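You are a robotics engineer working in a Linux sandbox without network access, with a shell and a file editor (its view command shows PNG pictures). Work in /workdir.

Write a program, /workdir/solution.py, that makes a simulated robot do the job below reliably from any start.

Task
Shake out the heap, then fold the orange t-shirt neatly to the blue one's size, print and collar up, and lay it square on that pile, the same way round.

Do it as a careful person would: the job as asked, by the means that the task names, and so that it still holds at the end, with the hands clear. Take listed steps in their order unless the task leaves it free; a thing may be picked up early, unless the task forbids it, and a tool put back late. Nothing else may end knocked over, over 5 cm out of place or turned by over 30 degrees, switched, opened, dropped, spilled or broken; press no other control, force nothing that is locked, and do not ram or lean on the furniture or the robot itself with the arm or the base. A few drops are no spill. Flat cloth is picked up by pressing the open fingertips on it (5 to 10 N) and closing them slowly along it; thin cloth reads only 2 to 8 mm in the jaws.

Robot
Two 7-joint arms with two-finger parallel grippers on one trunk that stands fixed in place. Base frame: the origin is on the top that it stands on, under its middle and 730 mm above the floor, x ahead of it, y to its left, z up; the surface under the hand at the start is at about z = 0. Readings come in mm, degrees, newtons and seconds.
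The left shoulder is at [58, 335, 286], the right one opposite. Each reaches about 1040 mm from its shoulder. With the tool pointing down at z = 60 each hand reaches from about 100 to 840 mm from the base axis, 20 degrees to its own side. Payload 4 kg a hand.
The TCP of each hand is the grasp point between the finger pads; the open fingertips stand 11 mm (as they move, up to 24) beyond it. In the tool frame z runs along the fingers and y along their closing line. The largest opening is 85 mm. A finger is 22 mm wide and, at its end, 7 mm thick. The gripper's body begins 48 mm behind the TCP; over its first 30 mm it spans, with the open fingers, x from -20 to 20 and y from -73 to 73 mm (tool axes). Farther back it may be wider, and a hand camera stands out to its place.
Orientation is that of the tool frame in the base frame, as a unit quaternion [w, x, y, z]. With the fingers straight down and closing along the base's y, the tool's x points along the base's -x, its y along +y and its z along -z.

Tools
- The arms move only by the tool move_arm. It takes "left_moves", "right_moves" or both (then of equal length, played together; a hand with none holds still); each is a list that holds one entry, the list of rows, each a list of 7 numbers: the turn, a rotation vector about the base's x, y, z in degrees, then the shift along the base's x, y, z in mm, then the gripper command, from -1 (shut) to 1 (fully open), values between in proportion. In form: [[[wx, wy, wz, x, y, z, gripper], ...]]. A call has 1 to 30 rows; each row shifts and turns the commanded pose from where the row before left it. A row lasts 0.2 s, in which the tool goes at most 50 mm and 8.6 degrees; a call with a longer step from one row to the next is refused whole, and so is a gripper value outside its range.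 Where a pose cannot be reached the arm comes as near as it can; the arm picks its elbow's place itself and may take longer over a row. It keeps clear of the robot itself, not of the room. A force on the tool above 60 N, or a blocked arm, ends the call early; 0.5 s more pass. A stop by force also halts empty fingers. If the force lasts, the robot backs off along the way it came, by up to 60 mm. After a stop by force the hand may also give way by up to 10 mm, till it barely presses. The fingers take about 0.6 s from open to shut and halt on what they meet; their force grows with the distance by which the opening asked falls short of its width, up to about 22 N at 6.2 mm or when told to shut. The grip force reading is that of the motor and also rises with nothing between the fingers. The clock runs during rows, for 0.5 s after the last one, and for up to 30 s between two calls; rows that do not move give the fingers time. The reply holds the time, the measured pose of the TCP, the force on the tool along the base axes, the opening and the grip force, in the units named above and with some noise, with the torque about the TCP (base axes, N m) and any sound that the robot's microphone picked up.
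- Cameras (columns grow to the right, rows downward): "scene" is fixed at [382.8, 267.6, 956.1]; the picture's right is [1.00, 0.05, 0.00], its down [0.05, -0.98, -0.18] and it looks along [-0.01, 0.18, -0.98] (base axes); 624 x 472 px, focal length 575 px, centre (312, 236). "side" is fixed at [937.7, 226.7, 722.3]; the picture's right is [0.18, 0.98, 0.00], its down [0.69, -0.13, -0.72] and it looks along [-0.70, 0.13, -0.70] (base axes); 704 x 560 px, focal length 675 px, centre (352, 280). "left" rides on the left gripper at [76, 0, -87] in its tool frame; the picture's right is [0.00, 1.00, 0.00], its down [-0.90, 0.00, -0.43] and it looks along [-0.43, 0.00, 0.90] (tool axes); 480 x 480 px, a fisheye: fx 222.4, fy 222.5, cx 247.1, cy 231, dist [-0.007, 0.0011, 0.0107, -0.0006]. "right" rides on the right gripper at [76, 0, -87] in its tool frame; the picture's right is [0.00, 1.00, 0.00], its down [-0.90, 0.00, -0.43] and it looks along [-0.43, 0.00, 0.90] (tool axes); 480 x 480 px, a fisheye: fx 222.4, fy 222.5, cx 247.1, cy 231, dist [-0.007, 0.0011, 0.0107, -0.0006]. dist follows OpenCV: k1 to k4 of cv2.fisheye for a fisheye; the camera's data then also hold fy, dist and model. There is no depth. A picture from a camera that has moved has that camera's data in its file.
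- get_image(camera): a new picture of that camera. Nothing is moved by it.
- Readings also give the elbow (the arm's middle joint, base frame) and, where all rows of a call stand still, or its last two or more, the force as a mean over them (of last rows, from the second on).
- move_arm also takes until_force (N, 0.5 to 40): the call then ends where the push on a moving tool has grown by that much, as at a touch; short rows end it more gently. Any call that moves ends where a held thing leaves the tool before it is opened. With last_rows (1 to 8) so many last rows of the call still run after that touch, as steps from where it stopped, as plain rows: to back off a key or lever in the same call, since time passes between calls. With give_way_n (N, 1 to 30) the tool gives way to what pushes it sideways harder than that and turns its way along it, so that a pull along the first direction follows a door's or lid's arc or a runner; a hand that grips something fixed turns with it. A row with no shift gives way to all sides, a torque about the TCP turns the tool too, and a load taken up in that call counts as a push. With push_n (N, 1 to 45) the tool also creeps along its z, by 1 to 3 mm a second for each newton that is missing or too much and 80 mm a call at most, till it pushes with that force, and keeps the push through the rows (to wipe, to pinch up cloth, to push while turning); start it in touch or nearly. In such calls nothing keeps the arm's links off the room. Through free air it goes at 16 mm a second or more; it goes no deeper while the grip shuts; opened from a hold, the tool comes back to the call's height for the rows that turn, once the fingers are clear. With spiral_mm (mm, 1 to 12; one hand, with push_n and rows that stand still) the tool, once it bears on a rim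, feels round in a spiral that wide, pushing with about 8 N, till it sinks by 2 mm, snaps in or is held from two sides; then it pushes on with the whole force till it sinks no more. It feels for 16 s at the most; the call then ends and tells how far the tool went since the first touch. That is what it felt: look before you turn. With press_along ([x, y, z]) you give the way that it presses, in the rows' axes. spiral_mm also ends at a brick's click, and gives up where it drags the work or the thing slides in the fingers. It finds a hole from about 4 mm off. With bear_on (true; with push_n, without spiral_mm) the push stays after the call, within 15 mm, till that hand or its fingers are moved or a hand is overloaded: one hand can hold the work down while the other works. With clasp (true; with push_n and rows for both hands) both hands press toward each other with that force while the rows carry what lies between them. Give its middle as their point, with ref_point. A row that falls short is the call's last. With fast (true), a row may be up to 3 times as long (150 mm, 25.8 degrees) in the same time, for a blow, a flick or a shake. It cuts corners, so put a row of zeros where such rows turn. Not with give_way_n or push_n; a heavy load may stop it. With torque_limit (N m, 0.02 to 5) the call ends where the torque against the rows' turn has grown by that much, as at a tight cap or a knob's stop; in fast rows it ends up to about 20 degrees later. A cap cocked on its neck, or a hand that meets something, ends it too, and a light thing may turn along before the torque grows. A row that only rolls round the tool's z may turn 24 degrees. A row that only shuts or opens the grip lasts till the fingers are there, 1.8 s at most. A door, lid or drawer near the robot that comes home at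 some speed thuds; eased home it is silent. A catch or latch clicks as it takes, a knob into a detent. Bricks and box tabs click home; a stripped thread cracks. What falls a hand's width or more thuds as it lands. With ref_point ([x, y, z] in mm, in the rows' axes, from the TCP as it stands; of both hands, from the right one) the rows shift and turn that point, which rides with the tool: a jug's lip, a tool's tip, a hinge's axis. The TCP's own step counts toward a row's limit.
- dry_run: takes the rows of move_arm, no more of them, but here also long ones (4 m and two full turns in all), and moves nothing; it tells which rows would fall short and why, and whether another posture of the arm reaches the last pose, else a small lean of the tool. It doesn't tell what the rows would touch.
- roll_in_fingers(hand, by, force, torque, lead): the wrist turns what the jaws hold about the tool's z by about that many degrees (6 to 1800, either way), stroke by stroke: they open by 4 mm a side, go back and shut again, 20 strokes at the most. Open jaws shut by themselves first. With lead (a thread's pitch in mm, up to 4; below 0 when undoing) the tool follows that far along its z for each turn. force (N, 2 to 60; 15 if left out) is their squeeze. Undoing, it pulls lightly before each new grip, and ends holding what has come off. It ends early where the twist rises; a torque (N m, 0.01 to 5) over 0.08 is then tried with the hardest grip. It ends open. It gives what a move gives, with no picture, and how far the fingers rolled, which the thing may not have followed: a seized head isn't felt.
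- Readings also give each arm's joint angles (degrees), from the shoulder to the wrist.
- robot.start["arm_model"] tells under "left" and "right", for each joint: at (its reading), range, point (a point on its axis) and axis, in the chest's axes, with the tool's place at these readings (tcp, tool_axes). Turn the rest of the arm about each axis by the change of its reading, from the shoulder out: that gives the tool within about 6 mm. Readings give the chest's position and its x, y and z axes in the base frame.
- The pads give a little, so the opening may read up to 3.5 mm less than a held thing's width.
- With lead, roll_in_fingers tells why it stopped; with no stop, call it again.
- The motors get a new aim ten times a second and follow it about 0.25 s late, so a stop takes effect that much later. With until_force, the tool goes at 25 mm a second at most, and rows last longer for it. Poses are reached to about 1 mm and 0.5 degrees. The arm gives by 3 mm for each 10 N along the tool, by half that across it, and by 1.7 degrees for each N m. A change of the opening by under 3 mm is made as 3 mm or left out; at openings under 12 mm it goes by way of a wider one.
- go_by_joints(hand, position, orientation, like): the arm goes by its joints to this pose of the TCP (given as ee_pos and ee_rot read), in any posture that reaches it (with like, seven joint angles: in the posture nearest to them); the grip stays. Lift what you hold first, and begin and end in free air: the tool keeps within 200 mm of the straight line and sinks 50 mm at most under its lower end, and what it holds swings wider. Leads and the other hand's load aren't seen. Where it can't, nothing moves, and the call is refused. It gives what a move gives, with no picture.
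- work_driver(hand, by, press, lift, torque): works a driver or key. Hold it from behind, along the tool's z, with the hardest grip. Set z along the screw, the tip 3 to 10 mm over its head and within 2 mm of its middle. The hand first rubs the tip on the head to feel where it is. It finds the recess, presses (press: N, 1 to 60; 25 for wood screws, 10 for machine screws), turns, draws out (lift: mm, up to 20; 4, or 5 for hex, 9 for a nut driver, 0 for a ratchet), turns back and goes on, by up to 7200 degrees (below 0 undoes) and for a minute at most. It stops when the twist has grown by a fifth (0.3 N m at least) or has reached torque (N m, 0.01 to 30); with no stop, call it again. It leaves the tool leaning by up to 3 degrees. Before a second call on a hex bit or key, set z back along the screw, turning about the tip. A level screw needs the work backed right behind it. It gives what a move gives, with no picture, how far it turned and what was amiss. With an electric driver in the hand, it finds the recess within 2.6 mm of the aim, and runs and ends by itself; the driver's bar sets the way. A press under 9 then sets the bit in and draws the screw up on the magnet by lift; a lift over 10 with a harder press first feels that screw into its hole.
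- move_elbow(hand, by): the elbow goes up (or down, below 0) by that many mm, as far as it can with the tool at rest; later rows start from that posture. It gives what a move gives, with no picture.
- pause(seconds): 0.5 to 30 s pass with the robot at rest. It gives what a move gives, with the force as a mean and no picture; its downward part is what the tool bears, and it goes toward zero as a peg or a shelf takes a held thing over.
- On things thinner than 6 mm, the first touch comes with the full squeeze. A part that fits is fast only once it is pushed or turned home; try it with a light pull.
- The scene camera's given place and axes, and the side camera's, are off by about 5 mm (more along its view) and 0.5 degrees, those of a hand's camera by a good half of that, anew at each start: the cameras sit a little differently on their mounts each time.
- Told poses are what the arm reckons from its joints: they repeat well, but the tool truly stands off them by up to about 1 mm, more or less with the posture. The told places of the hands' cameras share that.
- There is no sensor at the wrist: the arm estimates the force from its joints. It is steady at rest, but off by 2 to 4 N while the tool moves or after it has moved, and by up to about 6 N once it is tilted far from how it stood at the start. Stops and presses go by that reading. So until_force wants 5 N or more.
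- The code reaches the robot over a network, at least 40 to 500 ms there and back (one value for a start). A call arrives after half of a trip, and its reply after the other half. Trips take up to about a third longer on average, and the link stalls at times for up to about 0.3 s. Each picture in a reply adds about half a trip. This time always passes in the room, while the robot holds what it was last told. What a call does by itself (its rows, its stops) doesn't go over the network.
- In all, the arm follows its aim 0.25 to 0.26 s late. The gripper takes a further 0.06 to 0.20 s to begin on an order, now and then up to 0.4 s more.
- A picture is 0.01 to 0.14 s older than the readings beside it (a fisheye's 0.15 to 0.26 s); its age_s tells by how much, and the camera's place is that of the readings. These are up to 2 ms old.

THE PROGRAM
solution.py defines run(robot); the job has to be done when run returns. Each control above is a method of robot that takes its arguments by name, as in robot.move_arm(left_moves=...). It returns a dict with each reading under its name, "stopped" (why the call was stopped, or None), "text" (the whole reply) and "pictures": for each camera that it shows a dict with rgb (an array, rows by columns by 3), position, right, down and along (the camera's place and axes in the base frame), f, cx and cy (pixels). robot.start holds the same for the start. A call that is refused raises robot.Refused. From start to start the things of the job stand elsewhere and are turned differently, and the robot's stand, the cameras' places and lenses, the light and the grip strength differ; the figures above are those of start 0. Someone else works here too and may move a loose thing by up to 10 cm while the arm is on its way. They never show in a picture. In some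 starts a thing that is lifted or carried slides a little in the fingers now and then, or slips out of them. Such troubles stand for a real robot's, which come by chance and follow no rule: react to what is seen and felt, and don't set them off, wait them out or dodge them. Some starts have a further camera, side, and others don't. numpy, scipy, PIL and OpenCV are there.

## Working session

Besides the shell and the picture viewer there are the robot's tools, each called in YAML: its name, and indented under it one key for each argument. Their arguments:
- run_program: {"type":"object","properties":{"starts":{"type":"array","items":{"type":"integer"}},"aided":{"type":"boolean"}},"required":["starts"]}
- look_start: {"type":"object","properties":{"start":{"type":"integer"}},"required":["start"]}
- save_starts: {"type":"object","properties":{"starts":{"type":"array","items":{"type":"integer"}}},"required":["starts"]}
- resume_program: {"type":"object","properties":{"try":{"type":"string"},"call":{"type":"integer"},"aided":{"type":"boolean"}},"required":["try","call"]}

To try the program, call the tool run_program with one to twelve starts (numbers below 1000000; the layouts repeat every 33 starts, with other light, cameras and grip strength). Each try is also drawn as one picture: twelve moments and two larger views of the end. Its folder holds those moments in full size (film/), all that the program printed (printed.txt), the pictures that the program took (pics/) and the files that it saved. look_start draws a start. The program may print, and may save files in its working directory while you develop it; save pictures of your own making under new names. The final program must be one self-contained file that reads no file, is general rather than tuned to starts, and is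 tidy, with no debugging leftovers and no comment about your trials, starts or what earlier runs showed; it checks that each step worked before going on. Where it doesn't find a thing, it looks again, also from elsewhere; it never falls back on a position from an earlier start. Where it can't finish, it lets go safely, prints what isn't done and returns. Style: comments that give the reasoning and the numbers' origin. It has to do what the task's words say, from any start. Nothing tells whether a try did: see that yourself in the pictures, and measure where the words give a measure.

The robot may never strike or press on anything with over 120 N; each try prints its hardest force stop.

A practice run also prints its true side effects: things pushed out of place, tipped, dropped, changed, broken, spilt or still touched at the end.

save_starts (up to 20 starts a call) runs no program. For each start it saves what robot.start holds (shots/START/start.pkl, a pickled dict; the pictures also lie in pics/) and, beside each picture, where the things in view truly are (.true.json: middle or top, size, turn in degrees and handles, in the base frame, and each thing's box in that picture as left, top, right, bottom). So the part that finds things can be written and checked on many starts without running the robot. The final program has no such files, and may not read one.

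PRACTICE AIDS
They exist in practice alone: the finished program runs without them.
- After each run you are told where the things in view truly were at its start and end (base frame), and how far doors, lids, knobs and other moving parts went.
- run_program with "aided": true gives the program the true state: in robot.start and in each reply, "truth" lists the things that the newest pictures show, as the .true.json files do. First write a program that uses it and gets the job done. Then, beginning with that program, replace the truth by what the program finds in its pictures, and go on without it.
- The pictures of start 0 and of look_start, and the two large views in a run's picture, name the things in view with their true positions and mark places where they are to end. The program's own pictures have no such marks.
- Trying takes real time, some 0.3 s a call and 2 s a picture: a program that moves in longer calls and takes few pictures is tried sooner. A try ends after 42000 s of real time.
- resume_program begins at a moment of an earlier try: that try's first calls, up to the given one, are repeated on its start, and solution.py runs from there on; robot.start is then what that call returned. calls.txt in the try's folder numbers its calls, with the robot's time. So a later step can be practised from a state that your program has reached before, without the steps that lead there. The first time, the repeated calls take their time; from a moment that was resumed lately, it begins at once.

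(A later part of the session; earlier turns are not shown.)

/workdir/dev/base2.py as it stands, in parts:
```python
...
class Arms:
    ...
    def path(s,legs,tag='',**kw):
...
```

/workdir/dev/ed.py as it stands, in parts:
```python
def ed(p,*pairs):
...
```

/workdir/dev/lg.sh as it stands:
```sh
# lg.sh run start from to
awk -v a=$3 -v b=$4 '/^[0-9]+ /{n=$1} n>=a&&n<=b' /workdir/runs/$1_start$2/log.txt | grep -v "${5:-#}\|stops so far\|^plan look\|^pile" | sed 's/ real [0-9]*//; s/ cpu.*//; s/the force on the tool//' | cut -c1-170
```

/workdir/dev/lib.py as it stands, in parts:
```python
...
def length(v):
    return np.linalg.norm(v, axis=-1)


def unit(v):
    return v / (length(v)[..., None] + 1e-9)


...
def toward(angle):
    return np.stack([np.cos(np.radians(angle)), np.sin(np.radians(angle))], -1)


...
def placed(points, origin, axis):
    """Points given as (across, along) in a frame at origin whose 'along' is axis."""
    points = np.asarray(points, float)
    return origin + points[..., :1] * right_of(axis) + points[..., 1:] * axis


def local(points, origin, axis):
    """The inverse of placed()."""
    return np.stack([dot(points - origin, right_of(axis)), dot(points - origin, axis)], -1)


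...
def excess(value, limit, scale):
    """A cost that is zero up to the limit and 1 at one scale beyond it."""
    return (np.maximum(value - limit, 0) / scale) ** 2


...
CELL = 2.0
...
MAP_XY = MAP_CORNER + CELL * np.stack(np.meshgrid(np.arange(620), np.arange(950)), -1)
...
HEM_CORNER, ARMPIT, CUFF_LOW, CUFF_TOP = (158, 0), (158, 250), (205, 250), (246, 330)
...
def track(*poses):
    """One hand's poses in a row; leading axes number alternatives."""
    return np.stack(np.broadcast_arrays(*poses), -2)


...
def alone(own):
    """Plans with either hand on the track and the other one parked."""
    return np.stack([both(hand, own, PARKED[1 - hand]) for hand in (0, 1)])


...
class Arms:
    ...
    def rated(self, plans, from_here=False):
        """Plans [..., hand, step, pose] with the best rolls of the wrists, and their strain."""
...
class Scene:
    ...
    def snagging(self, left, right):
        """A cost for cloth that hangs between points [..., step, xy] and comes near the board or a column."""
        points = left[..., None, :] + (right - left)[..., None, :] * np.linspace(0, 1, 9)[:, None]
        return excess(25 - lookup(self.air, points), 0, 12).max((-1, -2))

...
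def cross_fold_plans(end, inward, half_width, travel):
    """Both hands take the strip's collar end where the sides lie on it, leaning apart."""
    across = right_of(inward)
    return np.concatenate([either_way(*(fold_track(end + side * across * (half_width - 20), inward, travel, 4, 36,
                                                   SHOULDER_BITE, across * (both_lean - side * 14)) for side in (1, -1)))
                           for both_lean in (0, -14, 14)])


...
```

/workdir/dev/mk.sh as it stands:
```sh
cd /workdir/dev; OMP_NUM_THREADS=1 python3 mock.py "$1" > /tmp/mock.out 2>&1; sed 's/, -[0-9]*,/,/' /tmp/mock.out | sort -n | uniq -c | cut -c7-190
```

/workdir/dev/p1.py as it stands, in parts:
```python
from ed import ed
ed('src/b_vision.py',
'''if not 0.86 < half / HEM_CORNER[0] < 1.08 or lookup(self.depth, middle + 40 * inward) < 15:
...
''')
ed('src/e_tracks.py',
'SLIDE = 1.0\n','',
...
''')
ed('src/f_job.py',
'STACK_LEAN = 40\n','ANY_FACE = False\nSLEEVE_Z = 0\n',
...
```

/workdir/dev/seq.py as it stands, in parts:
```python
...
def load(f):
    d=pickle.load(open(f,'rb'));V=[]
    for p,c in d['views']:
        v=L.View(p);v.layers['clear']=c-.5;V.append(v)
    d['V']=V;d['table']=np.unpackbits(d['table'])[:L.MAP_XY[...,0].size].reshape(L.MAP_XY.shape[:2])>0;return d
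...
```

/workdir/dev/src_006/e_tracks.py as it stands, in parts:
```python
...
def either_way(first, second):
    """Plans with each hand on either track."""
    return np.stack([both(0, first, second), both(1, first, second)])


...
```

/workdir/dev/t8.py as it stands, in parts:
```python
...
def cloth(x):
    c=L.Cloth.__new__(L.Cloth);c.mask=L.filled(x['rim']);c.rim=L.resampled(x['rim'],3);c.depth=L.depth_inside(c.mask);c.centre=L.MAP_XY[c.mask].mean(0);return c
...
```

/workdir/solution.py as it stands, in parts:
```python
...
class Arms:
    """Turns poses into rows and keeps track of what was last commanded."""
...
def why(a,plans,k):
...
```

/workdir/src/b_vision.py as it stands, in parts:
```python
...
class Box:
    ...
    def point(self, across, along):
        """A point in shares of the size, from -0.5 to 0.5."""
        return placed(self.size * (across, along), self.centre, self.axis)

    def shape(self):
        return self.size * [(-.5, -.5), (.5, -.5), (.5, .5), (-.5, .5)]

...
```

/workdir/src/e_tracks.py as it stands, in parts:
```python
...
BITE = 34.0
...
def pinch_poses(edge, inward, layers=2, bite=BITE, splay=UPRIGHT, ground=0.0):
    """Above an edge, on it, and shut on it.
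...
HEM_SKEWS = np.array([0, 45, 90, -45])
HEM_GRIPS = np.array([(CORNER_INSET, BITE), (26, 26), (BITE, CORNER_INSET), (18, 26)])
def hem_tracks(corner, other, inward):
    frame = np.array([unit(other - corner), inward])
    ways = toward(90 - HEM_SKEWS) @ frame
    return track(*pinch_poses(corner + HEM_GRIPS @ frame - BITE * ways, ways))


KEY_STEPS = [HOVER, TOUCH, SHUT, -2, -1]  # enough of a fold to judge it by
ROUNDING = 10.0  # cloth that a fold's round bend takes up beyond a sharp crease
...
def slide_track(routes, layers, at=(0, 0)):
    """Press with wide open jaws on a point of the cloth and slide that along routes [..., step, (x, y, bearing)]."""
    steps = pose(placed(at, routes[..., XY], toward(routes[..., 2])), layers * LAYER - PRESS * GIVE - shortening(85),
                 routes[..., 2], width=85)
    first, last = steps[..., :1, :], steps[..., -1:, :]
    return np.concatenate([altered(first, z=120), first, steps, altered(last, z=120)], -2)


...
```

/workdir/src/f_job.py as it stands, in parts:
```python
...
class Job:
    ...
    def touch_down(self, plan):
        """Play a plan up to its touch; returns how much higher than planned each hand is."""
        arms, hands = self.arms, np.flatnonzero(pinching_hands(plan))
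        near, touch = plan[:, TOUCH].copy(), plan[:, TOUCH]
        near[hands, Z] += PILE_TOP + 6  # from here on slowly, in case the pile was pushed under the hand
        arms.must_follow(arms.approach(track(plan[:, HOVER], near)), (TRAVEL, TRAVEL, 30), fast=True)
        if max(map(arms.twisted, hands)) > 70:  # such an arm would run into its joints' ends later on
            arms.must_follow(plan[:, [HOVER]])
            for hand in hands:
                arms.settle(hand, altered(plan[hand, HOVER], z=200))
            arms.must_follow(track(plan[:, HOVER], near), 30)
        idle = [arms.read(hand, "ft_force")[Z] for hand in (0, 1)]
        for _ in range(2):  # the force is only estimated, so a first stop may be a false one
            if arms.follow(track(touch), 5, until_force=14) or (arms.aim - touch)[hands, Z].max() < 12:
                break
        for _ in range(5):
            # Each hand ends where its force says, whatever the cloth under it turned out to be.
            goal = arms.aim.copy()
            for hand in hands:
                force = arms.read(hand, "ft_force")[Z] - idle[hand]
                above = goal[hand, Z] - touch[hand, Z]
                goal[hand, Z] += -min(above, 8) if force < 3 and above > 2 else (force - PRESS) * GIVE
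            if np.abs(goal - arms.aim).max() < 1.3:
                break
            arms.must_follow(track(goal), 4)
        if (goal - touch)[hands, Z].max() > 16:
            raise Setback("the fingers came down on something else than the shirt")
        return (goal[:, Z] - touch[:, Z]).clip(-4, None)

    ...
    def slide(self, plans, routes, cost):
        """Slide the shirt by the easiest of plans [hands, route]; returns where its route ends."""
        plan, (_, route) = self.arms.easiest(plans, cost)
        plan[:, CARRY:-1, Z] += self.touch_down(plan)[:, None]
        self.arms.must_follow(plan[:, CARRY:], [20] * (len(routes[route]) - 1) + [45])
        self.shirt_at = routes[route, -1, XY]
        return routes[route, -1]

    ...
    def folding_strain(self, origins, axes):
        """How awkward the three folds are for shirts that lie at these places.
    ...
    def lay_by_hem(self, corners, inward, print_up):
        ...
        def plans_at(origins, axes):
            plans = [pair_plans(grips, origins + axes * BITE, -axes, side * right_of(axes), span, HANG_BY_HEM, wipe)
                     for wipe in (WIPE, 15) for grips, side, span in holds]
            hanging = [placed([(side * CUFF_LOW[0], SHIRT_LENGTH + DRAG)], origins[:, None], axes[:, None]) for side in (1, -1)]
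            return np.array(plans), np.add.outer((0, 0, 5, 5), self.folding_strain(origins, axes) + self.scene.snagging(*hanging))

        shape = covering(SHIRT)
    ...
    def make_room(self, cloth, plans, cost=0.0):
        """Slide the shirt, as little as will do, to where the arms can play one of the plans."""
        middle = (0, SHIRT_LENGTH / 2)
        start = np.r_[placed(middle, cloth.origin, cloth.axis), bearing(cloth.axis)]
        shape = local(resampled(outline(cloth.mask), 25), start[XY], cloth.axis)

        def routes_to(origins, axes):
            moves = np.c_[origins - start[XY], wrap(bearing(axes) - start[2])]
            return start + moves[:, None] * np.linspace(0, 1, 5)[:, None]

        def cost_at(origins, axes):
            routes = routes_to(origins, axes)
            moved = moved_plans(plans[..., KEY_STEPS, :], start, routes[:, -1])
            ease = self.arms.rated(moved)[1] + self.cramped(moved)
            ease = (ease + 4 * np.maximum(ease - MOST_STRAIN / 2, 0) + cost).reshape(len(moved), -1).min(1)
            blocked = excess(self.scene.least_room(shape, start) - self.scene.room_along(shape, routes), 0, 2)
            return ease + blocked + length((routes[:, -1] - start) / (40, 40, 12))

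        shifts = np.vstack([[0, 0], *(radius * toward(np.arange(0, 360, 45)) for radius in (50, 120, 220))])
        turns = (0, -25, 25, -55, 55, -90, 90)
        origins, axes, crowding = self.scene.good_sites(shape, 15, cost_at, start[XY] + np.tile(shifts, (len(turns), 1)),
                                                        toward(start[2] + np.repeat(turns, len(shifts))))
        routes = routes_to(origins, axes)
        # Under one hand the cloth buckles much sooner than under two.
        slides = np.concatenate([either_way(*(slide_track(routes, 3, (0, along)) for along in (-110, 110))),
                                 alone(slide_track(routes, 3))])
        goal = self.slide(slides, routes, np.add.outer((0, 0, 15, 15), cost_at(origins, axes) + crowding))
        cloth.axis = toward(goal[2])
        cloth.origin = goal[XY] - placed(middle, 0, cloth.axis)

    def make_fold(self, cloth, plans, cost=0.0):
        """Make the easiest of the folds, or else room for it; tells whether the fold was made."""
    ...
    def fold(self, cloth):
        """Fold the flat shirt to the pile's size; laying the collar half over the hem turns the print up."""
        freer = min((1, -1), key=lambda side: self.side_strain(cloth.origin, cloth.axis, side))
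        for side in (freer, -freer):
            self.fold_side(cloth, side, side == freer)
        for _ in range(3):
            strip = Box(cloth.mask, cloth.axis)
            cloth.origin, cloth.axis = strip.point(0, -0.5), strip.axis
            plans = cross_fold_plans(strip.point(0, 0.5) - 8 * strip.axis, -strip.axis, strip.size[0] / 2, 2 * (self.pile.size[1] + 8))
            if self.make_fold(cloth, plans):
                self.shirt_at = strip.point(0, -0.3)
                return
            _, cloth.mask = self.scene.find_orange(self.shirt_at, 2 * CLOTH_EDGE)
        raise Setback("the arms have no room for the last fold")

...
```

View /workdir/dev/m.png

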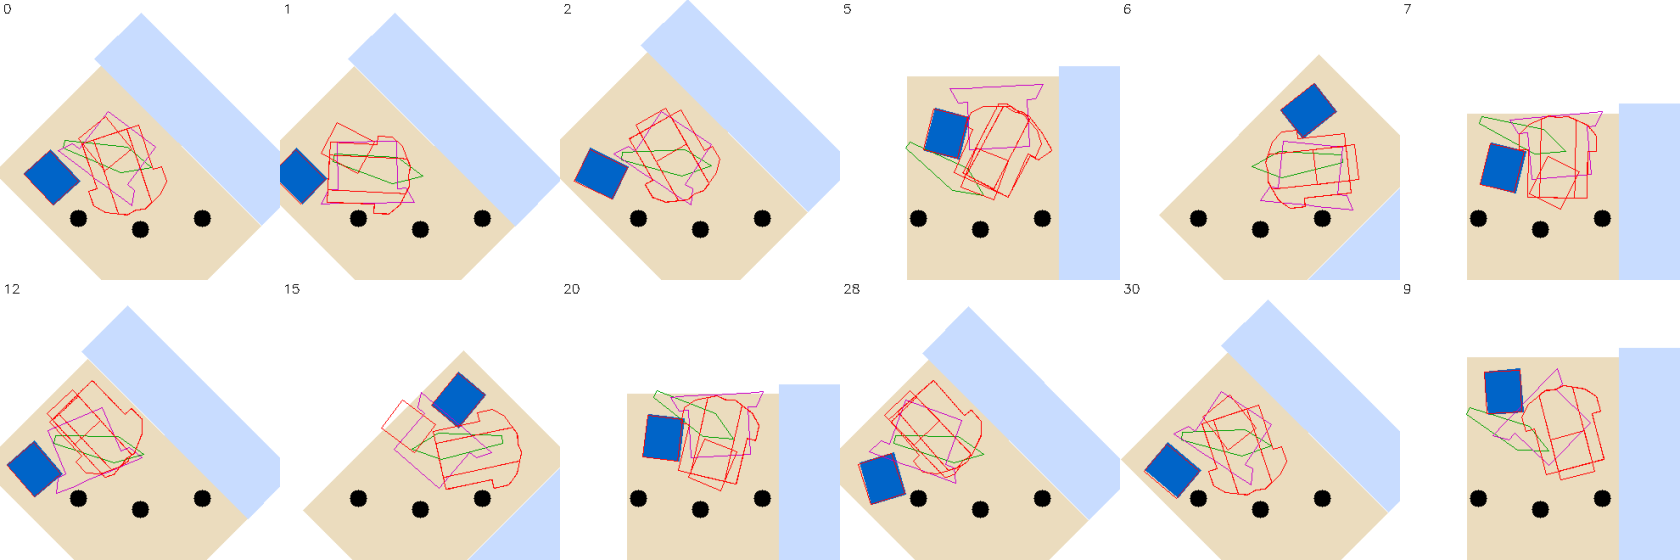

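```bash
cd /tmp/mock; for s in 5 15 0 12; do echo == $s; grep -v '#q\|^pile\|plan look\|get_image' 000_start$s/log.txt | sed -n '/plan lay_by_hem/,$p' | grep 'plan\|why\|slide\|box' | sed 's/ real [0-9]*//; s/F\[[-0-9,]*\]//g' | cut -c1-150; done
```

```text
== 5
plan lay_by_hem [0,62] 1/12
plan make_room [0,14] 1/2
38 slide.touch_down [12] t 78.7 | [334,-47] z60.5  w85.0 | [535,-137] z60.5  w85.0 
39 slide.touch_down [10] t 81.5 | [334,-47] z12.5  w85.0 | [535,-137] z12.5  w85.0 
40 make_room.slide [7] t 83.7 | [339,-57] z144.3  w85.0 | [533,-162] z144.3  w85.0 
plan fold_side [3] 0/0
plan make_room [0,6] 1/2
52 slide.touch_down [12] t 107.1 | [340,-57] z60.5  w85.0 | [534,-160] z60.5  w85.0 
53 slide.touch_down [10] t 109.9 | [340,-57] z12.5  w85.0 | [534,-160] z12.5  w85.0 
54 make_room.slide [7] t 112.1 | [352,-37] z144.3  w85.0 | [548,-138] z144.3  w85.0 
plan fold_side [3] 0/0
box 65 [448,-88] -27 [183,428] out 2 full 0.99
plan make_room [0,0] 1/6
66 slide.touch_down [12] t 135.3 | [352,-39] z60.5  w85.0 | [548,-140] z60.5  w85.0 
67 slide.touch_down [10] t 138.1 | [352,-39] z12.5  w85.0 | [548,-140] z12.5  w85.0 
68 make_room.slide [7] t 140.3 | [337,-40] z144.3  w85.0 | [543,-118] z144.3  w85.0 
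box 71 [438,-78] -21 [183,429] out 1 full 0.99
plan fold [2] 4/4
   why Llean 3@1.0 arms 4@8.0
box 79 [296,-25] 159 [184,220] out 0 full 0.99
plan slide_to_berth [0,0] 0/2
83 slide.touch_down [9] t 168.7 | [296,-25] z65.7  w85.0 | [400,-490] z384.3  w45.0 
84 slide.touch_down [10] t 171.5 | [296,-25] z17.7  w85.0 | [400,-490] z384.3  w45.0 
85 slide_to_berth.slide [12] t 174.7 | [444,-75] z144.3  w85.0 | [400,-490] z384.3  w45.0 
box 88 [443,-75] 166 [183,220] out 1 full 0.99
plan tow_on [1,0] 1/-3
box 101 [509,183] 166 [187,224] out 0 full 0.99
== 15
plan lay_by_hem [0,0] 4/24
plan fold_side [3] 0/0
plan fold_side [1] 2/7
box 53 [305,-313] -78 [183,429] out 2 full 0.99
plan make_room [0,17] 9/23
   why Rroll 7@6.7 Runeven 7@4.0 arms 2@4.7
54 slide.touch_down [11] t 115.3 | [282,-207] z60.5  w85.0 | [328,-422] z60.5  w85.0 
55 slide.touch_down [10] t 118.1 | [282,-207] z12.5  w85.0 | [328,-422] z12.5  w85.0 
56 make_room.slide [19] t 122.7 | [416,29] z144.3  w85.0 | [285,-148] z144.3  w85.0 
   why Rroll 7@-1.0
box 59 [351,-58] -127 [183,428] out 2 full 0.99
plan fold [3] 5/5
   why Rlean 3@1.0 arms 15@-0.3
box 67 [442,64] 53 [184,220] out 1 full 0.99
plan slide_to_berth [1,0] 1/16
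71 slide.touch_down [9] t 152.3 | [400,490] z384.3  w45.0 | [442,64] z65.7  w85.0 
72 slide.touch_down [10] t 155.1 | [400,490] z384.3  w45.0 | [442,64] z17.7  w85.0 
73 slide_to_berth.slide [30] t 161.9 | [400,490] z384.3  w45.0 | [412,-402] z144.3  w85.0 
box 76 [413,-400] 140 [185,220] out 0 full 0.99
plan tow_on [1,0] 1/-3
box 89 [581,-200] 140 [187,224] out 0 full 0.99
== 0
plan lay_by_hem [1,76] 6/24
   why Lfixed 6@5.0 arms 2@3.3
plan fold_side [3] 0/0
plan fold_side [0] 5/10
   why Llean 6@1.0
box 53 [300,91] -162 [185,428] out 2 full 0.99
plan make_room [0,0] 1/7
54 slide.touch_down [13] t 113.9 | [402,125] z60.5  w85.0 | [194,55] z60.5  w85.0 
55 slide.touch_down [10] t 116.7 | [402,125] z12.5  w85.0 | [194,55] z12.5  w85.0 
56 make_room.slide [7] t 118.9 | [420,159] z144.3  w85.0 | [247,22] z144.3  w85.0 
box 59 [335,92] -141 [186,429] out 2 full 0.99
plan fold [3] 4/4
box 67 [454,189] 39 [184,220] out -0 full 0.99
plan slide_to_berth [0,0] 0/6
71 slide.touch_down [13] t 148.1 | [454,189] z65.7  w85.0 | [400,-490] z384.3  w45.0 
72 slide.touch_down [10] t 150.9 | [454,189] z17.7  w85.0 | [400,-490] z384.3  w45.0 
73 slide_to_berth.slide [27] t 157.1 | [454,278] z144.3  w85.0 | [400,-490] z384.3  w45.0 
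box 76 [454,278] -137 [184,220] out 0 full 0.99
plan tow_on [0,0] 1/-3
box 89 [272,474] -137 [187,225] out 1 full 0.99
== 12
plan lay_by_hem [1,29] 1/36
plan fold_side [0] 1/6
plan make_room [0,14] 1/2
46 slide.touch_down [13] t 97.7 | [498,295] z60.5  w85.0 | [339,143] z60.5  w85.0 
47 slide.touch_down [10] t 100.5 | [498,295] z12.5  w85.0 | [339,143] z12.5  w85.0 
48 make_room.slide [7] t 102.7 | [459,325] z144.3  w85.0 | [298,175] z144.3  w85.0 
plan fold_side [3] 0/0
box 59 [379,252] -138 [186,429] out 2 full 0.99
plan fold [3] 8/8
   why Rlean 3@1.0 arms 6@0.0
box 67 [491,354] 42 [184,220] out 1 full 0.99
plan slide_to_berth [0,0] 1/7
71 slide.touch_down [17] t 149.3 | [491,354] z65.7  w85.0 | [400,-490] z384.3  w45.0 
72 slide.touch_down [10] t 152.1 | [491,354] z17.7  w85.0 | [400,-490] z384.3  w45.0 
73 slide_to_berth.slide [27] t 158.3 | [386,364] z144.3  w85.0 | [400,-490] z384.3  w45.0 
box 76 [385,363] -139 [184,220] out 0 full 0.99
plan tow_on [0,0] 1/-3
box 89 [211,566] -139 [187,224] out 0 full 0.99
```

```bash
cd /workdir; python - <<'E'
import json,glob
for s in (0,5,13):
  for x in json.load(open(f'shots/{s}/pics/000_scene.true.json'))['things']:
    if 'shirt' in x['name']: print(s,{k:v for k,v in x.items() if k not in('box',)})
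E
cat > /tmp/e.py <<'E'
import sys;sys.path.insert(0,'/workdir/dev')
from ed import ed
ed('src/b_vision.py','''    def shape(self):''','''    def section(self, along):
        """The middle and the width of the cloth at that share of the length."""
        s, t = local(MAP_XY[self.mask], self.point(0, along), self.axis).T
        left, right = np.percentile(s[np.abs(t) < 12], (0.5, 99.5))
        return placed(((left + right) / 2, 0), self.point(0, along), self.axis), right - left + CELL

    def shape(self):''')
ed('src/f_job.py',
('            plans = cross_fold_plans(strip','            if self.make_fold(cloth, plans)'),
'''            (hem, _), (shoulders, width) = strip.section(-0.38), strip.section(0.38)
            inward = unit(hem - shoulders)
            # The collar's tips end the strip; the shoulders begin 8 mm short of them.
            end = shoulders - inward * (0.12 * strip.size[1] - 8)
            plans = cross_fold_plans(end, inward, np.clip(width / 2, 80, 100), 2 * (self.pile.size[1] + 3))
''')
E
python /tmp/e.py; sh build.sh; time sh dev/mk.sh "[33,34,36,37,41,45,47,52,26,3,4,19]"
```

```text
0 {'name': 'orange t-shirt', 'centre': [509.0, 285.0, 32.0], 'corners': [[408.0, 248.0, 2.0], [589.0, 231.0, 8.0], [597.0, 334.0, 12.0], [415.0, 359.0, 9.0]], 'top_z': 112.0, 'own_corners': [[557.0, 323.0, 1.0], [512.0, 294.0, 2.0], [423.0, 350.0, 1.0], [593.0, 256.0, 1.0]], 'lies_open': 0.2, 'neck': [426.0, 245.0, 4.0]}
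0 {'name': 'folded blue t-shirt', 'centre': [277.0, 468.0, 31.0], 'size': [189.0, 229.0, 21.0], 'yaw': 133.0, 'tilt': 0, 'foot_top_z': [21.0, 42.0]}
0 {'name': 'folded green t-shirt', 'centre': [271.0, 477.0, 10.0], 'size': [189.0, 229.0, 21.0], 'yaw': 130.0, 'tilt': 0, 'foot_top_z': [-2.0, 22.0]}
5 {'name': 'orange t-shirt', 'centre': [585.0, -95.0, 32.0], 'corners': [[480.0, -70.0, 2.0], [622.0, -184.0, 8.0], [686.0, -102.0, 12.0], [547.0, 18.0, 9.0]], 'top_z': 112.0, 'own_corners': [[647.0, -89.0, 1.0], [592.0, -90.0, 2.0], [550.0, 6.0, 1.0], [639.0, -165.0, 1.0]], 'lies_open': 0.19, 'neck': [494.0, -83.0, 4.0]}
5 {'name': 'folded blue t-shirt', 'centre': [508.0, 177.0, 31.0], 'size': [189.0, 229.0, 21.0], 'yaw': 76.0, 'tilt': 0, 'foot_top_z': [21.0, 42.0]}
5 {'name': 'folded green t-shirt', 'centre': [512.0, 187.0, 10.0], 'size': [189.0, 229.0, 21.0], 'yaw': 74.0, 'tilt': 0, 'foot_top_z': [-2.0, 22.0]}
13 {'name': 'orange t-shirt', 'centre': [401.0, 431.0, 32.0], 'corners': [[339.0, 343.0, 2.0], [497.0, 433.0, 8.0], [445.0, 522.0, 12.0], [281.0, 438.0, 9.0]], 'top_z': 112.0, 'own_corners': [[418.0, 491.0, 1.0], [398.0, 440.0, 2.0], [293.0, 436.0, 1.0], [486.0, 455.0, 1.0]], 'lies_open': 0.2, 'neck': [356.0, 351.0, 4.0]}
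13 {'name': 'folded blue t-shirt', 'centre': [229.0, 604.0, 31.0], 'size': [189.0, 229.0, 21.0], 'yaw': 148.0, 'tilt': 0, 'foot_top_z': [21.0, 42.0]}
13 {'name': 'folded green t-shirt', 'centre': [226.0, 604.0, 10.0], 'size': [189.0, 229.0, 21.0], 'yaw': 145.0, 'tilt': 0, 'foot_top_z': [-2.0, 22.0]}
2 Starting over: the arms have no room for the next step.
1 3 (45, 515, 864) t182 cpu29 lay_b:0/9 make_:1/5 OK
1 4 (45, 365, 803) t189 cpu28 lay_b:2/38 make_:1/2 fold:8/8* OK
1 19 (-45, 315, 913) t176 cpu25 OK
1 26 (45, 465, 818) t177 cpu24 lay_b:5/12 OK
1 33 (45, 465, 760) t221 cpu46 lay_b:6/24 lay_b:2/23 make_:1/4 make_:1/6 OK
1 34 (45, 365, 858) t222 cpu47 lay_b:2/19 lay_b:7/23 make_:1/52 make_:0/21 OK
1 36 (45, 515, 864) t195 cpu38 lay_b:0/9 lay_b:1/10 fold:11/11 OK
1 37 (45, 365, 803) t99 cpu30 lay_b:2/38 lay_b:NO12 sprea:NO52 FAIL
1 41 (-45, 315, 861) t198 cpu36 OK
1 45 (45, 365, 762) t98 cpu29 lay_b:1/36 lay_b:NO16 sprea:NO52 FAIL
1 47 (0, 415, 714) t190 cpu37 lay_b:0/9 fold_:11/11* OK
1 52 (-45, 315, 913) t212 cpu41 lay_b:2/11 make_:1/7 OK
real	3m29.665s
user	6m41.741s
sys	0m5.538s
```

```bash
cd /tmp/mock; for s in 37 45 34; do echo == $s; grep -v '#q\|^pile\|plan look\|get_image' 000_start$s/log.txt | sed -n '/plan lay_by_hem/,$p' | grep 'plan\|why\|slide\|box\|cloth\|lay_out' | sed 's/ real [0-9]*//; s/F\[[-0-9,]*\]//g' | cut -c1-150|head -34; done
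```

```text
== 37
plan lay_by_hem [1,81] 2/38
30 lay_out.pinch [6] t 61.5 | [385,469] z24.5  w4 | [465,196] z24.5  w4 
31 lay_out.carry [14] t 65.1 | [160,179] z532.3  w4 | [352,-39] z532.8  w4 
33 lay_out.carry [23] t 72.5 | [458,443] z44.3  w4 | [644,228] z43.0  w4 
34 lay_out.release [11] t 75.5 | [497,478] z134.3  w45.0 | [680,261] z131.1  w45.0 
cloth 37 overlap 0.939 flat True up True [577,358] -138 hems 1
plan lay_by_hem - NO12
   why Rlean 14@1.0
plan trail_out [0,0,4] 0/-33
plan trail_plan [0,10] 0/0
cloth 45 overlap 0.819 flat False up True [573,348] -140 hems 1
plan spread - NO52
   why Robst 56@0.7
== 45
plan lay_by_hem [1,29] 1/36
30 lay_out.pinch [6] t 60.7 | [392,464] z24.5  w4 | [504,202] z24.9  w4 
31 lay_out.carry [13] t 64.1 | [164,179] z532.3  w4 | [360,-34] z532.8  w4 
33 lay_out.carry [23] t 71.5 | [455,450] z44.3  w4 | [645,240] z42.8  w4 
34 lay_out.release [11] t 74.5 | [492,486] z134.3  w45.0 | [679,273] z130.7  w45.0 
cloth 37 overlap 0.931 flat True up True [575,368] -137 hems 1
plan lay_by_hem - NO16
   why Rlean 18@1.0
plan trail_out [0,0,4] 0/-32
plan trail_plan [0,10] 0/0
cloth 45 overlap 0.783 flat False up True [573,357] -139 hems 1
plan spread - NO52
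   why Robst 56@1.0
== 34
plan lay_by_hem [1,47] 2/19
30 lay_out.pinch [6] t 62.5 | [431,425] z24.5  w4 | [436,145] z24.5  w4 
31 lay_out.carry [14] t 66.1 | [141,70] z532.8  w4 | [418,46] z532.2  w4 
33 lay_out.carry [23] t 73.5 | [167,470] z43.1  w4 | [437,440] z41.4  w4 
34 lay_out.release [11] t 76.5 | [165,516] z134.3  w45.0 | [438,488] z128.9  w45.0 
cloth 37 overlap 0.955 flat True up True [303,487] -93 hems 1
plan lay_by_hem [0,46] 7/23
   why Rlean 7@1.0
40 lay_out.pinch [6] t 86.5 | [173,474] z25.5  w4 | [430,446] z24.4  w4 
41 lay_out.carry [9] t 89.1 | [253,526] z532.8  w4 | [511,456] z518.3  w4 
43 lay_out.carry [23] t 96.5 | [178,136] z44.1  w4 | [443,84] z44.3  w4 
44 lay_out.release [11] t 99.5 | [166,88] z134.3  w45.0 | [433,33] z134.3  w45.0 
cloth 47 overlap 0.942 flat True up False [304,82] 79 hems 1
plan fold_side [2] 0/0
plan fold_side [2] 3/3
box 63 [347,292] 79 [181,428] out 1 full 0.99
plan make_room [2,14] 1/52
64 slide.touch_down [11] t 138.5 | [348,295] z60.5  w85.0 | [400,-490] z384.3  w45.0 
65 slide.touch_down [10] t 141.3 | [348,295] z12.5  w85.0 | [400,-490] z384.3  w45.0 
66 make_room.slide [15] t 145.1 | [405,322] z144.3  w85.0 | [400,-490] z384.3  w45.0 
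box 69 [403,321] 0 [180,428] out 2 full 0.99
plan make_room [2,48] 0/21
70 slide.touch_down [11] t 151.1 | [406,321] z60.5  w85.0 | [400,-490] z384.3  w45.0 
71 slide.touch_down [10] t 153.9 | [406,321] z12.5  w85.0 | [400,-490] z384.3  w45.0 
72 make_room.slide [7] t 156.1 | [406,341] z144.3  w85.0 | [400,-490] z384.3  w45.0 
box 75 [403,341] 2 [180,430] out 2 full 0.99
plan fold [4] 5/5
   why Lfixed 2@9.0 Rlean 4@1.0 Rfixed 2@9.0
   why Lfixed 2@-1.0 Rfixed 2@-1.0
box 83 [257,335] -178 [184,220] out 0 full 0.99
plan slide_to_berth [0,1] 1/4
87 slide.touch_down [13] t 185.7 | [263,335] z66.6  w85.0 | [400,-490] z384.3  w45.0 
88 slide.touch_down [10] t 188.5 | [263,335] z18.6  w85.0 | [400,-490] z384.3  w45.0 
89 slide_to_berth.slide [16] t 192.5 | [468,460] z144.3  w85.0 | [400,-490] z384.3  w45.0 
```

View /workdir/dev/m.png

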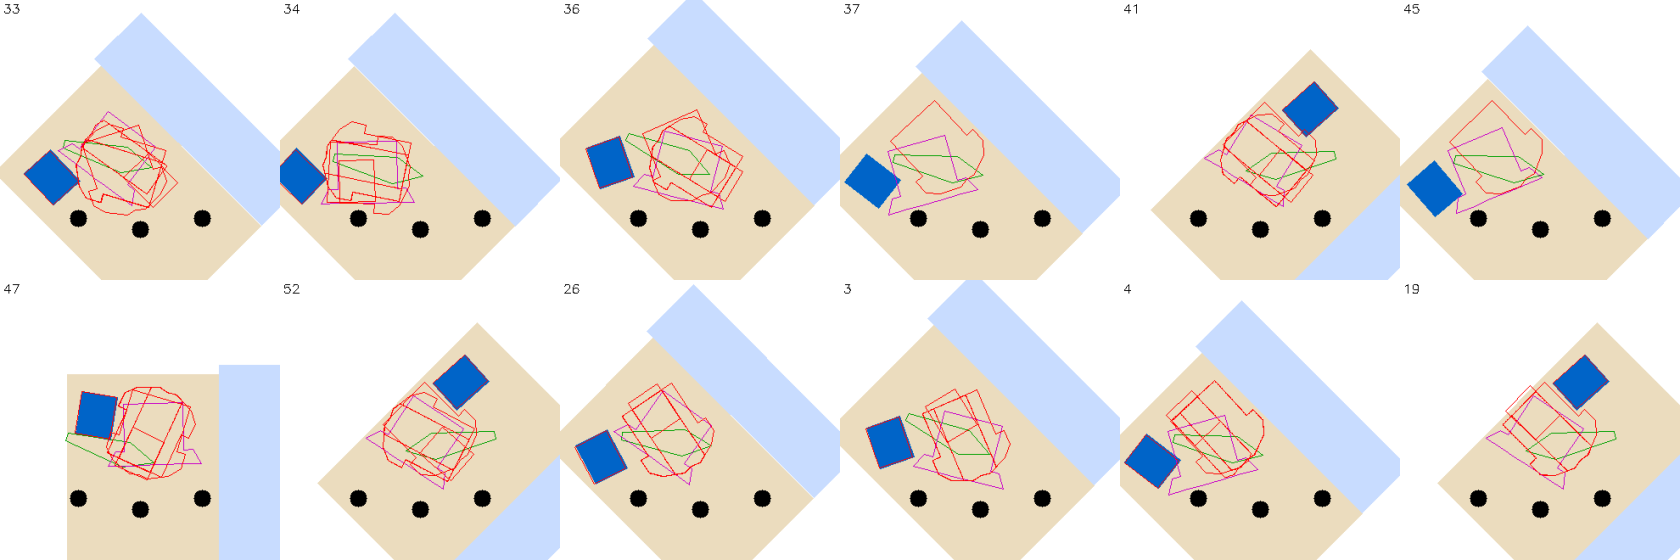

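```bash
cd /workdir; cat > /tmp/e.py <<'E'
import sys;sys.path.insert(0,'/workdir/dev')
from ed import ed
ed('src/e_tracks.py',('    frame = np.array([unit(other - corner), inward])','KEY_STEPS ='),
'''    frame = np.array([unit(other - corner), inward])
    ways = np.tensordot(toward(90 - HEM_SKEWS), frame, 1)
    return track(*pinch_poses(corner + np.tensordot(HEM_GRIPS, frame, 1) - BITE * ways, ways))


''')
ed('src/f_job.py',
'''            return np.array(plans), np.add.outer((0, 0, 5, 5), self.folding_strain(origins, axes) + self.scene.snagging(*hanging))
''','''            cost = self.folding_strain(origins, axes) + self.scene.snagging(*hanging)
            if not print_up:  # it may only be covered, and then the hem has to be taken once more
                ends = [placed((side * (HEM_CORNER[0] + 5), -15), origins, axes) for side in (1, -1)]
                again = either_way(hem_tracks(*ends, axes)[::2], hem_tracks(*ends[::-1], axes)[::2])
                cost = cost + excess(self.arms.rated(again)[1].min((0, 1)), 4, 1).clip(0, 100)
            return np.array(plans), np.add.outer((0, 0, 5, 5), cost)
''',
('''        routes = routes_to(origins, axes)
        # Under one hand''','        cloth.axis = toward(goal[2])'),
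'''        # Under one hand the cloth buckles much sooner, so two take it as much of the way as they can.
        shares = np.array([1, 0.7, 0.45])
        routes = np.concatenate([start + share * (routes_to(origins, axes) - start) for share in shares])
        slides = np.concatenate([either_way(*(slide_track(routes, 3, (0, along)) for along in (-110, 110))),
                                 alone(slide_track(routes, 3))])
        left_to_one = np.maximum.outer((0, 0, 1, 1), 1 - shares) + np.outer((0, 0, 1, 1), 1 - shares)
        costs = cost_at(origins, axes) + crowding + 3 * left_to_one[..., None] * effort(routes_to(origins, axes))
        goal = self.slide(slides, routes, (costs + 4 * (shares < 1)[:, None]).reshape(len(slides), -1))
''',
'''            return ease + blocked + length((routes[:, -1] - start) / (40, 40, 12))
''','''            return ease + blocked + effort(routes)
''',
'''        def cost_at(origins, axes):
            routes = routes_to''','''        def effort(routes):
            return length((routes[:, -1] - start) / (40, 40, 12))

        def cost_at(origins, axes):
            routes = routes_to''',
'''        for _ in range(3):
            strip =''','''        for _ in range(5):
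            strip =''')
E
python /tmp/e.py; sh build.sh; time sh dev/mk.sh "[37,45,34,61,46,13,4,12,28,48]"
```

```text
1 4 (45, 365, 803) t188 cpu32 lay_b:1/45 fold_:4/9 make_:1/2 fold:8/8* OK
1 12 (45, 365, 762) t186 cpu32 lay_b:3/43 fold_:3/8 make_:1/2 fold:7/7* slide:1/7 OK
1 13 (45, 365, 759) t188 cpu32 lay_b:7/42 fold_:2/7 make_:1/2 fold:8/8* OK
1 28 (45, 365, 753) t189 cpu33 lay_b:4/43 fold_:3/8 make_:1/2 fold:9/9* slide:0/8 OK
1 34 (45, 365, 858) t222 cpu52 lay_b:8/31 lay_b:4/20 make_:6/52 make_:0/13 OK
1 37 (45, 365, 803) t233 cpu59 lay_b:1/45 lay_b:2/26 make_:1/67 make_:0/61 make_:1/40 slide:0/14 OK
1 45 (45, 365, 762) t220 cpu52 lay_b:3/43 lay_b:2/25 make_:1/3 make_:12/45 fold:12/12 slide:0/10 OK
1 46 (45, 365, 759) t223 cpu53 lay_b:7/42 lay_b:2/21 fold_:2/7 make_:1/62 make_:2/29 OK
1 48 (-45, 365, 756) t213 cpu45 lay_b:3/25 lay_b:10/29 make_:3/11 slide:1/15 OK
1 61 (45, 365, 753) t245 cpu65 lay_b:4/43 lay_b:2/26 make_:1/3 make_:4/49 make_:4/68 make_:1/48 fold:9/9 slide:1/21 OK
real	3m54.633s
user	7m25.354s
sys	0m6.126s
```

View /workdir/dev/m.png

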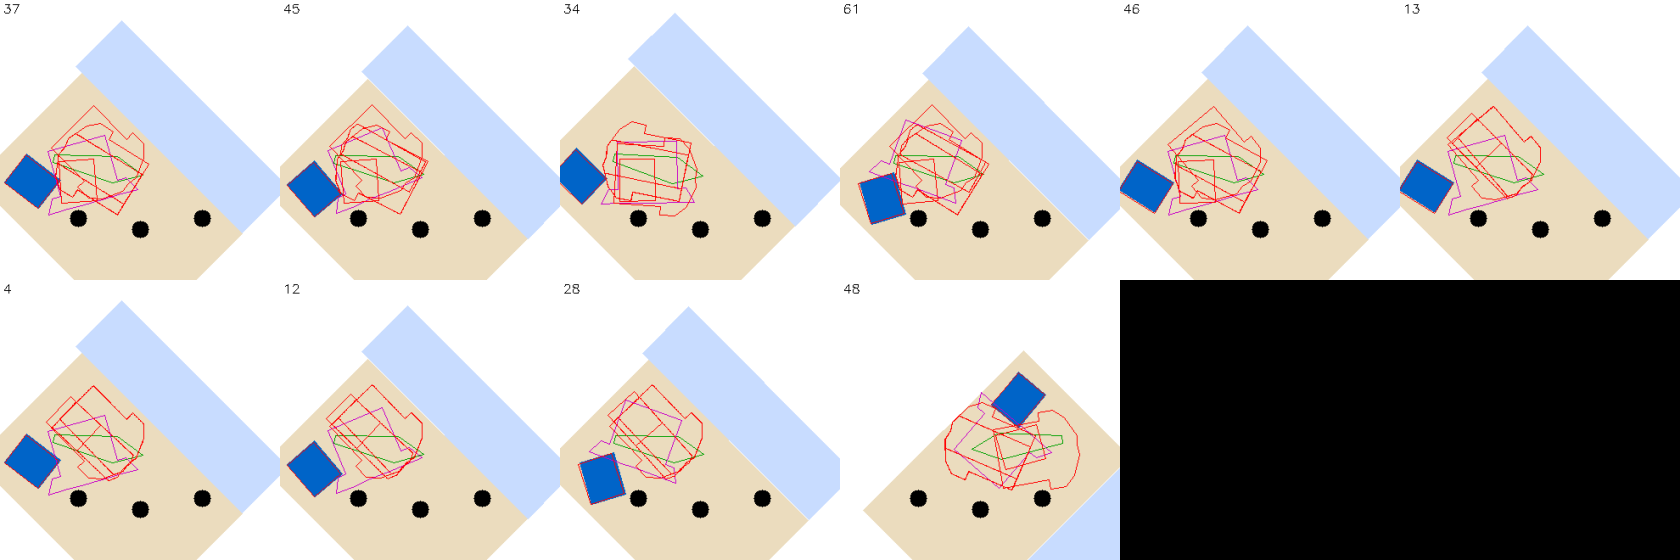

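```bash
cd /workdir/dev; cat > t10.py <<'E'
import sys,os,numpy as np,importlib.util,itertools,pickle
spec=importlib.util.spec_from_file_location('L','/workdir/solution.py');L=importlib.util.module_from_spec(spec);spec.loader.exec_module(L)
class R: start=pickle.load(open('/workdir/shots/0/start.pkl','rb'))
a=L.Arms(R);L.say=print
board=365-L.MAP_XY@L.toward(-45);a.obstacles=[(board-6,141),(board+95,291)]
for ang in (30,45,60,75):
    ax=L.toward(ang);out=[]
    for c in itertools.product(range(260,470,20),range(60,400,20)):
        c=np.array(c,float);k=L.placed([(-92,-225),(92,-225),(92,214),(-92,214)],c,ax)
        if (k@L.toward(-45)).max()>350: continue
        P=L.cross_fold_plans(c+ax*206,-ax,90,464);cost=a.rated(P[...,L.KEY_STEPS,:])[1];out.append((cost.min(),*c,cost.argmin()))
    out.sort();print(ang,'n<8:',sum(o[0]<8 for o in out),[tuple(int(x) for x in o) for o in out[:6]])
    c=np.array(out[0][1:3]);P=L.cross_fold_plans(c+ax*206,-ax,90,464);k=out[0][3];a.aim=a.rated(P[k][None])[0][0][:,0];L.why(a,P,k)
E
OMP_NUM_THREADS=1 python t10.py
```

```text
30 n<8: 0 [(17, 320, 200, 4), (18, 280, 280, 0), (19, 320, 220, 4), (19, 320, 180, 4), (21, 280, 260, 0), (25, 280, 300, 2)]
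   why Lfixed 10@8.0 Rlean 3@1.0 arms 10@6.0
45 n<8: 0 [(26, 260, 200, 0), (40, 260, 180, 0), (43, 320, 120, 5), (43, 260, 220, 2), (45, 300, 140, 4), (46, 300, 120, 5)]
   why Lfixed 29@6.0 Rlean 9@1.0 Runeven 3@1.0 arms 17@4.3
60 n<8: 0 [(54, 320, 100, 1), (58, 300, 100, 1), (62, 260, 80, 2), (68, 280, 60, 1), (69, 260, 100, 2), (70, 300, 80, 1)]
   why Lroll 41@-1.0 Lobst 8@8.0 Rfixed 29@8.3 arms 56@3.3
75 n<8: 0 [(79, 260, 120, 0), (95, 260, 180, 1), (95, 260, 160, 1), (100, 280, 180, 4), (100, 280, 160, 4), (101, 280, 120, 1)]
   why Lfixed 52@9.0 Robst 2@8.0 arms 80@2.0
```

```bash
cd /workdir; grep -n "def cross_fold_plans\|def hem_fold" -A9 dev/src_008/e_tracks.py; grep -n "Box(cloth" -B2 -A8 dev/src_008/f_job.py; grep -h '^box' runs/008_start*/log.txt | awk '{print $5}' | tr '\n' ' ' | cut -c1-900; sed -n '/def folding_strain/,/def lay_by_hem/p;/def make_fold/,/def fold_side/p;/def fold(self/,$p' src/f_job.py
```

```text
91:def cross_fold_plans(end, inward, half_width, travel, bite):
92-    """Both hands take one end of the strip where the sides lie on it, leaning apart."""
93-    across = right_of(inward)
94-    return np.concatenate([either_way(*(fold_track(end + side * across * (half_width - 20), inward, travel, 4, 36, bite,
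95-                                                   across * (both_lean - side * 14)) for side in (1, -1)))
96-                           for both_lean in (0, -14, 14)])
97-
98-
99-CROSS = "collar"
100-PACKET_BITE = 50
[199,424] [190,428] [200,212] [201,214] [200,211] [204,210] [201,214] [201,214] [177,429] [181,424] [186,215] [184,216] [190,239] [188,239] [200,423] [204,217] [200,218] [196,226] [200,223] [148,278] [164,248] [177,286] [179,285] [175,430] [181,220] [177,219] [178,211] [178,210] [178,220] [177,202] [182,225] [186,431] [194,420] [186,413] [185,420] [183,415] [198,218] [183,229] [190,224] [161,371] [164,345] [137,278] [184,421] [189,422] [183,417] [174,421] 
    def folding_strain(self, origins, axes):
        """How awkward the three folds are for shirts that lie at these places.

        The stiffer the folds have made the shirt, the better it slides to where
        there is room; so the strain of the later ones counts less.
        """
        def eased(cost, scale):
            return scale * np.log1p(cost / scale)

        first, second = np.sort([self.side_strain(origins, axes, side) for side in (1, -1)], 0)
        last = self.least_strain(cross_fold_plans(origins + axes * NAPE[1], -axes, *self.pile.size * (0.48, 2)))
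        return eased(2 * first, 25) + eased(second, 3) + eased(last, 3)

    def lay_by_hem(self, corners, inward, print_up):
    def make_fold(self, cloth, plans, cost=0.0):
        """Make the easiest of the folds, or else room for it; tells whether the fold was made."""
        if (self.arms.rated(plans)[1] + self.cramped(plans)).min() > MOST_STRAIN:
            self.make_room(cloth, plans, cost)
            return False
        plan, _ = self.arms.easiest(plans, cost + self.cramped(plans))
        self.pinch(plan)
        self.carry(plan[:, CARRY:-3], 24)
        self.release(plan)
        return True

    def fold_side(self, cloth, side, first):
    def fold(self, cloth):
        """Fold the flat shirt to the pile's size; laying the collar half over the hem turns the print up."""
        freer = min((1, -1), key=lambda side: self.side_strain(cloth.origin, cloth.axis, side))
        for side in (freer, -freer):
            self.fold_side(cloth, side, side == freer)
        for _ in range(5):
            strip = Box(cloth.mask, cloth.axis)
            cloth.origin, cloth.axis = strip.point(0, -0.5), strip.axis
            (hem, _), (shoulders, width) = strip.section(-0.38), strip.section(0.38)
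            inward = unit(hem - shoulders)
            # The collar's tips end the strip; the shoulders begin 8 mm short of them.
            end = shoulders - inward * (0.12 * strip.size[1] - 8)
            plans = cross_fold_plans(end, inward, np.clip(width / 2, 80, 100), 2 * (self.pile.size[1] + 3))
            if self.make_fold(cloth, plans):
                self.shirt_at = strip.point(0, -0.3)
                return
            _, cloth.mask = self.scene.find_orange(self.shirt_at, 2 * CLOTH_EDGE)
        raise Setback("the arms have no room for the last fold")

    # ------------------------------------------------------------ stacking

    def find_packet(self, ground=0.0):
        """The folded shirt, which has to be neat."""
        views, mask = self.scene.find_orange(self.shirt_at, ground + 3 * CLOTH_EDGE)
        packet = find_folded(views, "orange", ground + 3 * CLOTH_EDGE, mask)
        if not packet or packet.sticks_out > 15 or np.abs(packet.size - self.pile.size).max() > 25:
            raise Setback("the shirt is not folded neatly")
        return packet

    def berth(self):
        """Where the packet's middle is before it is drawn onto the pile."""
        return placed((-self.pile.size[0] - GAP, 0), self.pile.centre, self.pile.axis)

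    def at_berth(self, packet):
        nearer, aside = local(packet.centre, self.berth(), self.pile.axis)
        return abs(aside) < 55 and -130 < nearer < 25 and angle_between(packet.axis, self.pile.axis) < 12

    def slide_to_berth(self, packet):
        """Slide the packet beside the pile, the same way round, or as far toward that as one hand can."""
        offsets = np.array(list(itertools.product((0, -45, -100), (0, -40, 40))))
        goals = np.array([[*placed(offset, self.berth(), self.pile.axis), bearing(self.pile.axis)] for offset in offsets])
        start = np.r_[packet.centre, bearing(packet.axis)]
        routes, cost = self.scene.routes(resampled(packet.shape(), 25), start, goals, length(offsets / (40, 15)))
        self.slide(alone(slide_track(routes, PACKET_LAYERS - 1)), routes, cost)

    def tow_on(self, packet):
        # The fold end is the heavier one, so the packet hangs straight from a little nearer to it.
        hitch = packet.size * (0.5, -0.035)
        leans = np.array([1, 0.5, 0]) * TOW_LEAN
        tracks = tow_track(placed(hitch, packet.centre, packet.axis), right_of(packet.axis),
                           placed(hitch, self.pile.centre, self.pile.axis), right_of(self.pile.axis), leans[:, None])
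        plan, _ = self.arms.easiest(alone(tracks), -leans / 8)
        self.pinch(plan)
        self.carry(plan[:, CARRY:CARRY + 2], 20)
        self.carry(plan[:, CARRY + 2:CARRY + 3], 20)
        self.carry(plan[:, CARRY + 3:-3], 16)
        self.release(plan)
        self.shirt_at = self.pile.centre

    def misfit(self, packet):
        """How far the packet's corners lie from the pile's edges."""
        return np.abs(local(packet.corners(), self.pile.centre, self.pile.axis) - self.pile.shape()).max()

    def stack(self):
        for _ in range(5):
            packet = self.find_packet()
            self.pile = self.scene.find_pile()
            if self.at_berth(packet):
                break
            self.slide_to_berth(packet)
        else:
            raise Setback("the folded shirt does not get to the pile")
        self.tow_on(packet)
        if self.misfit(self.find_packet(PILE_TOP)) > 23:
            raise Setback("the folded shirt does not lie square on the pile")

    def finish(self):
        self.shirt_at = self.scene.survey()
        while True:
            try:
                self.fold(self.shake_out())
                return self.stack()
            except Setback as setback:
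                print(f"Starting over: {setback}.")
                self.let_go()


def run(robot):
    job = Job(robot)
    try:
        job.finish()
    except Stuck as reason:
        job.let_go()
        print(f"Not done: {reason}.")
```

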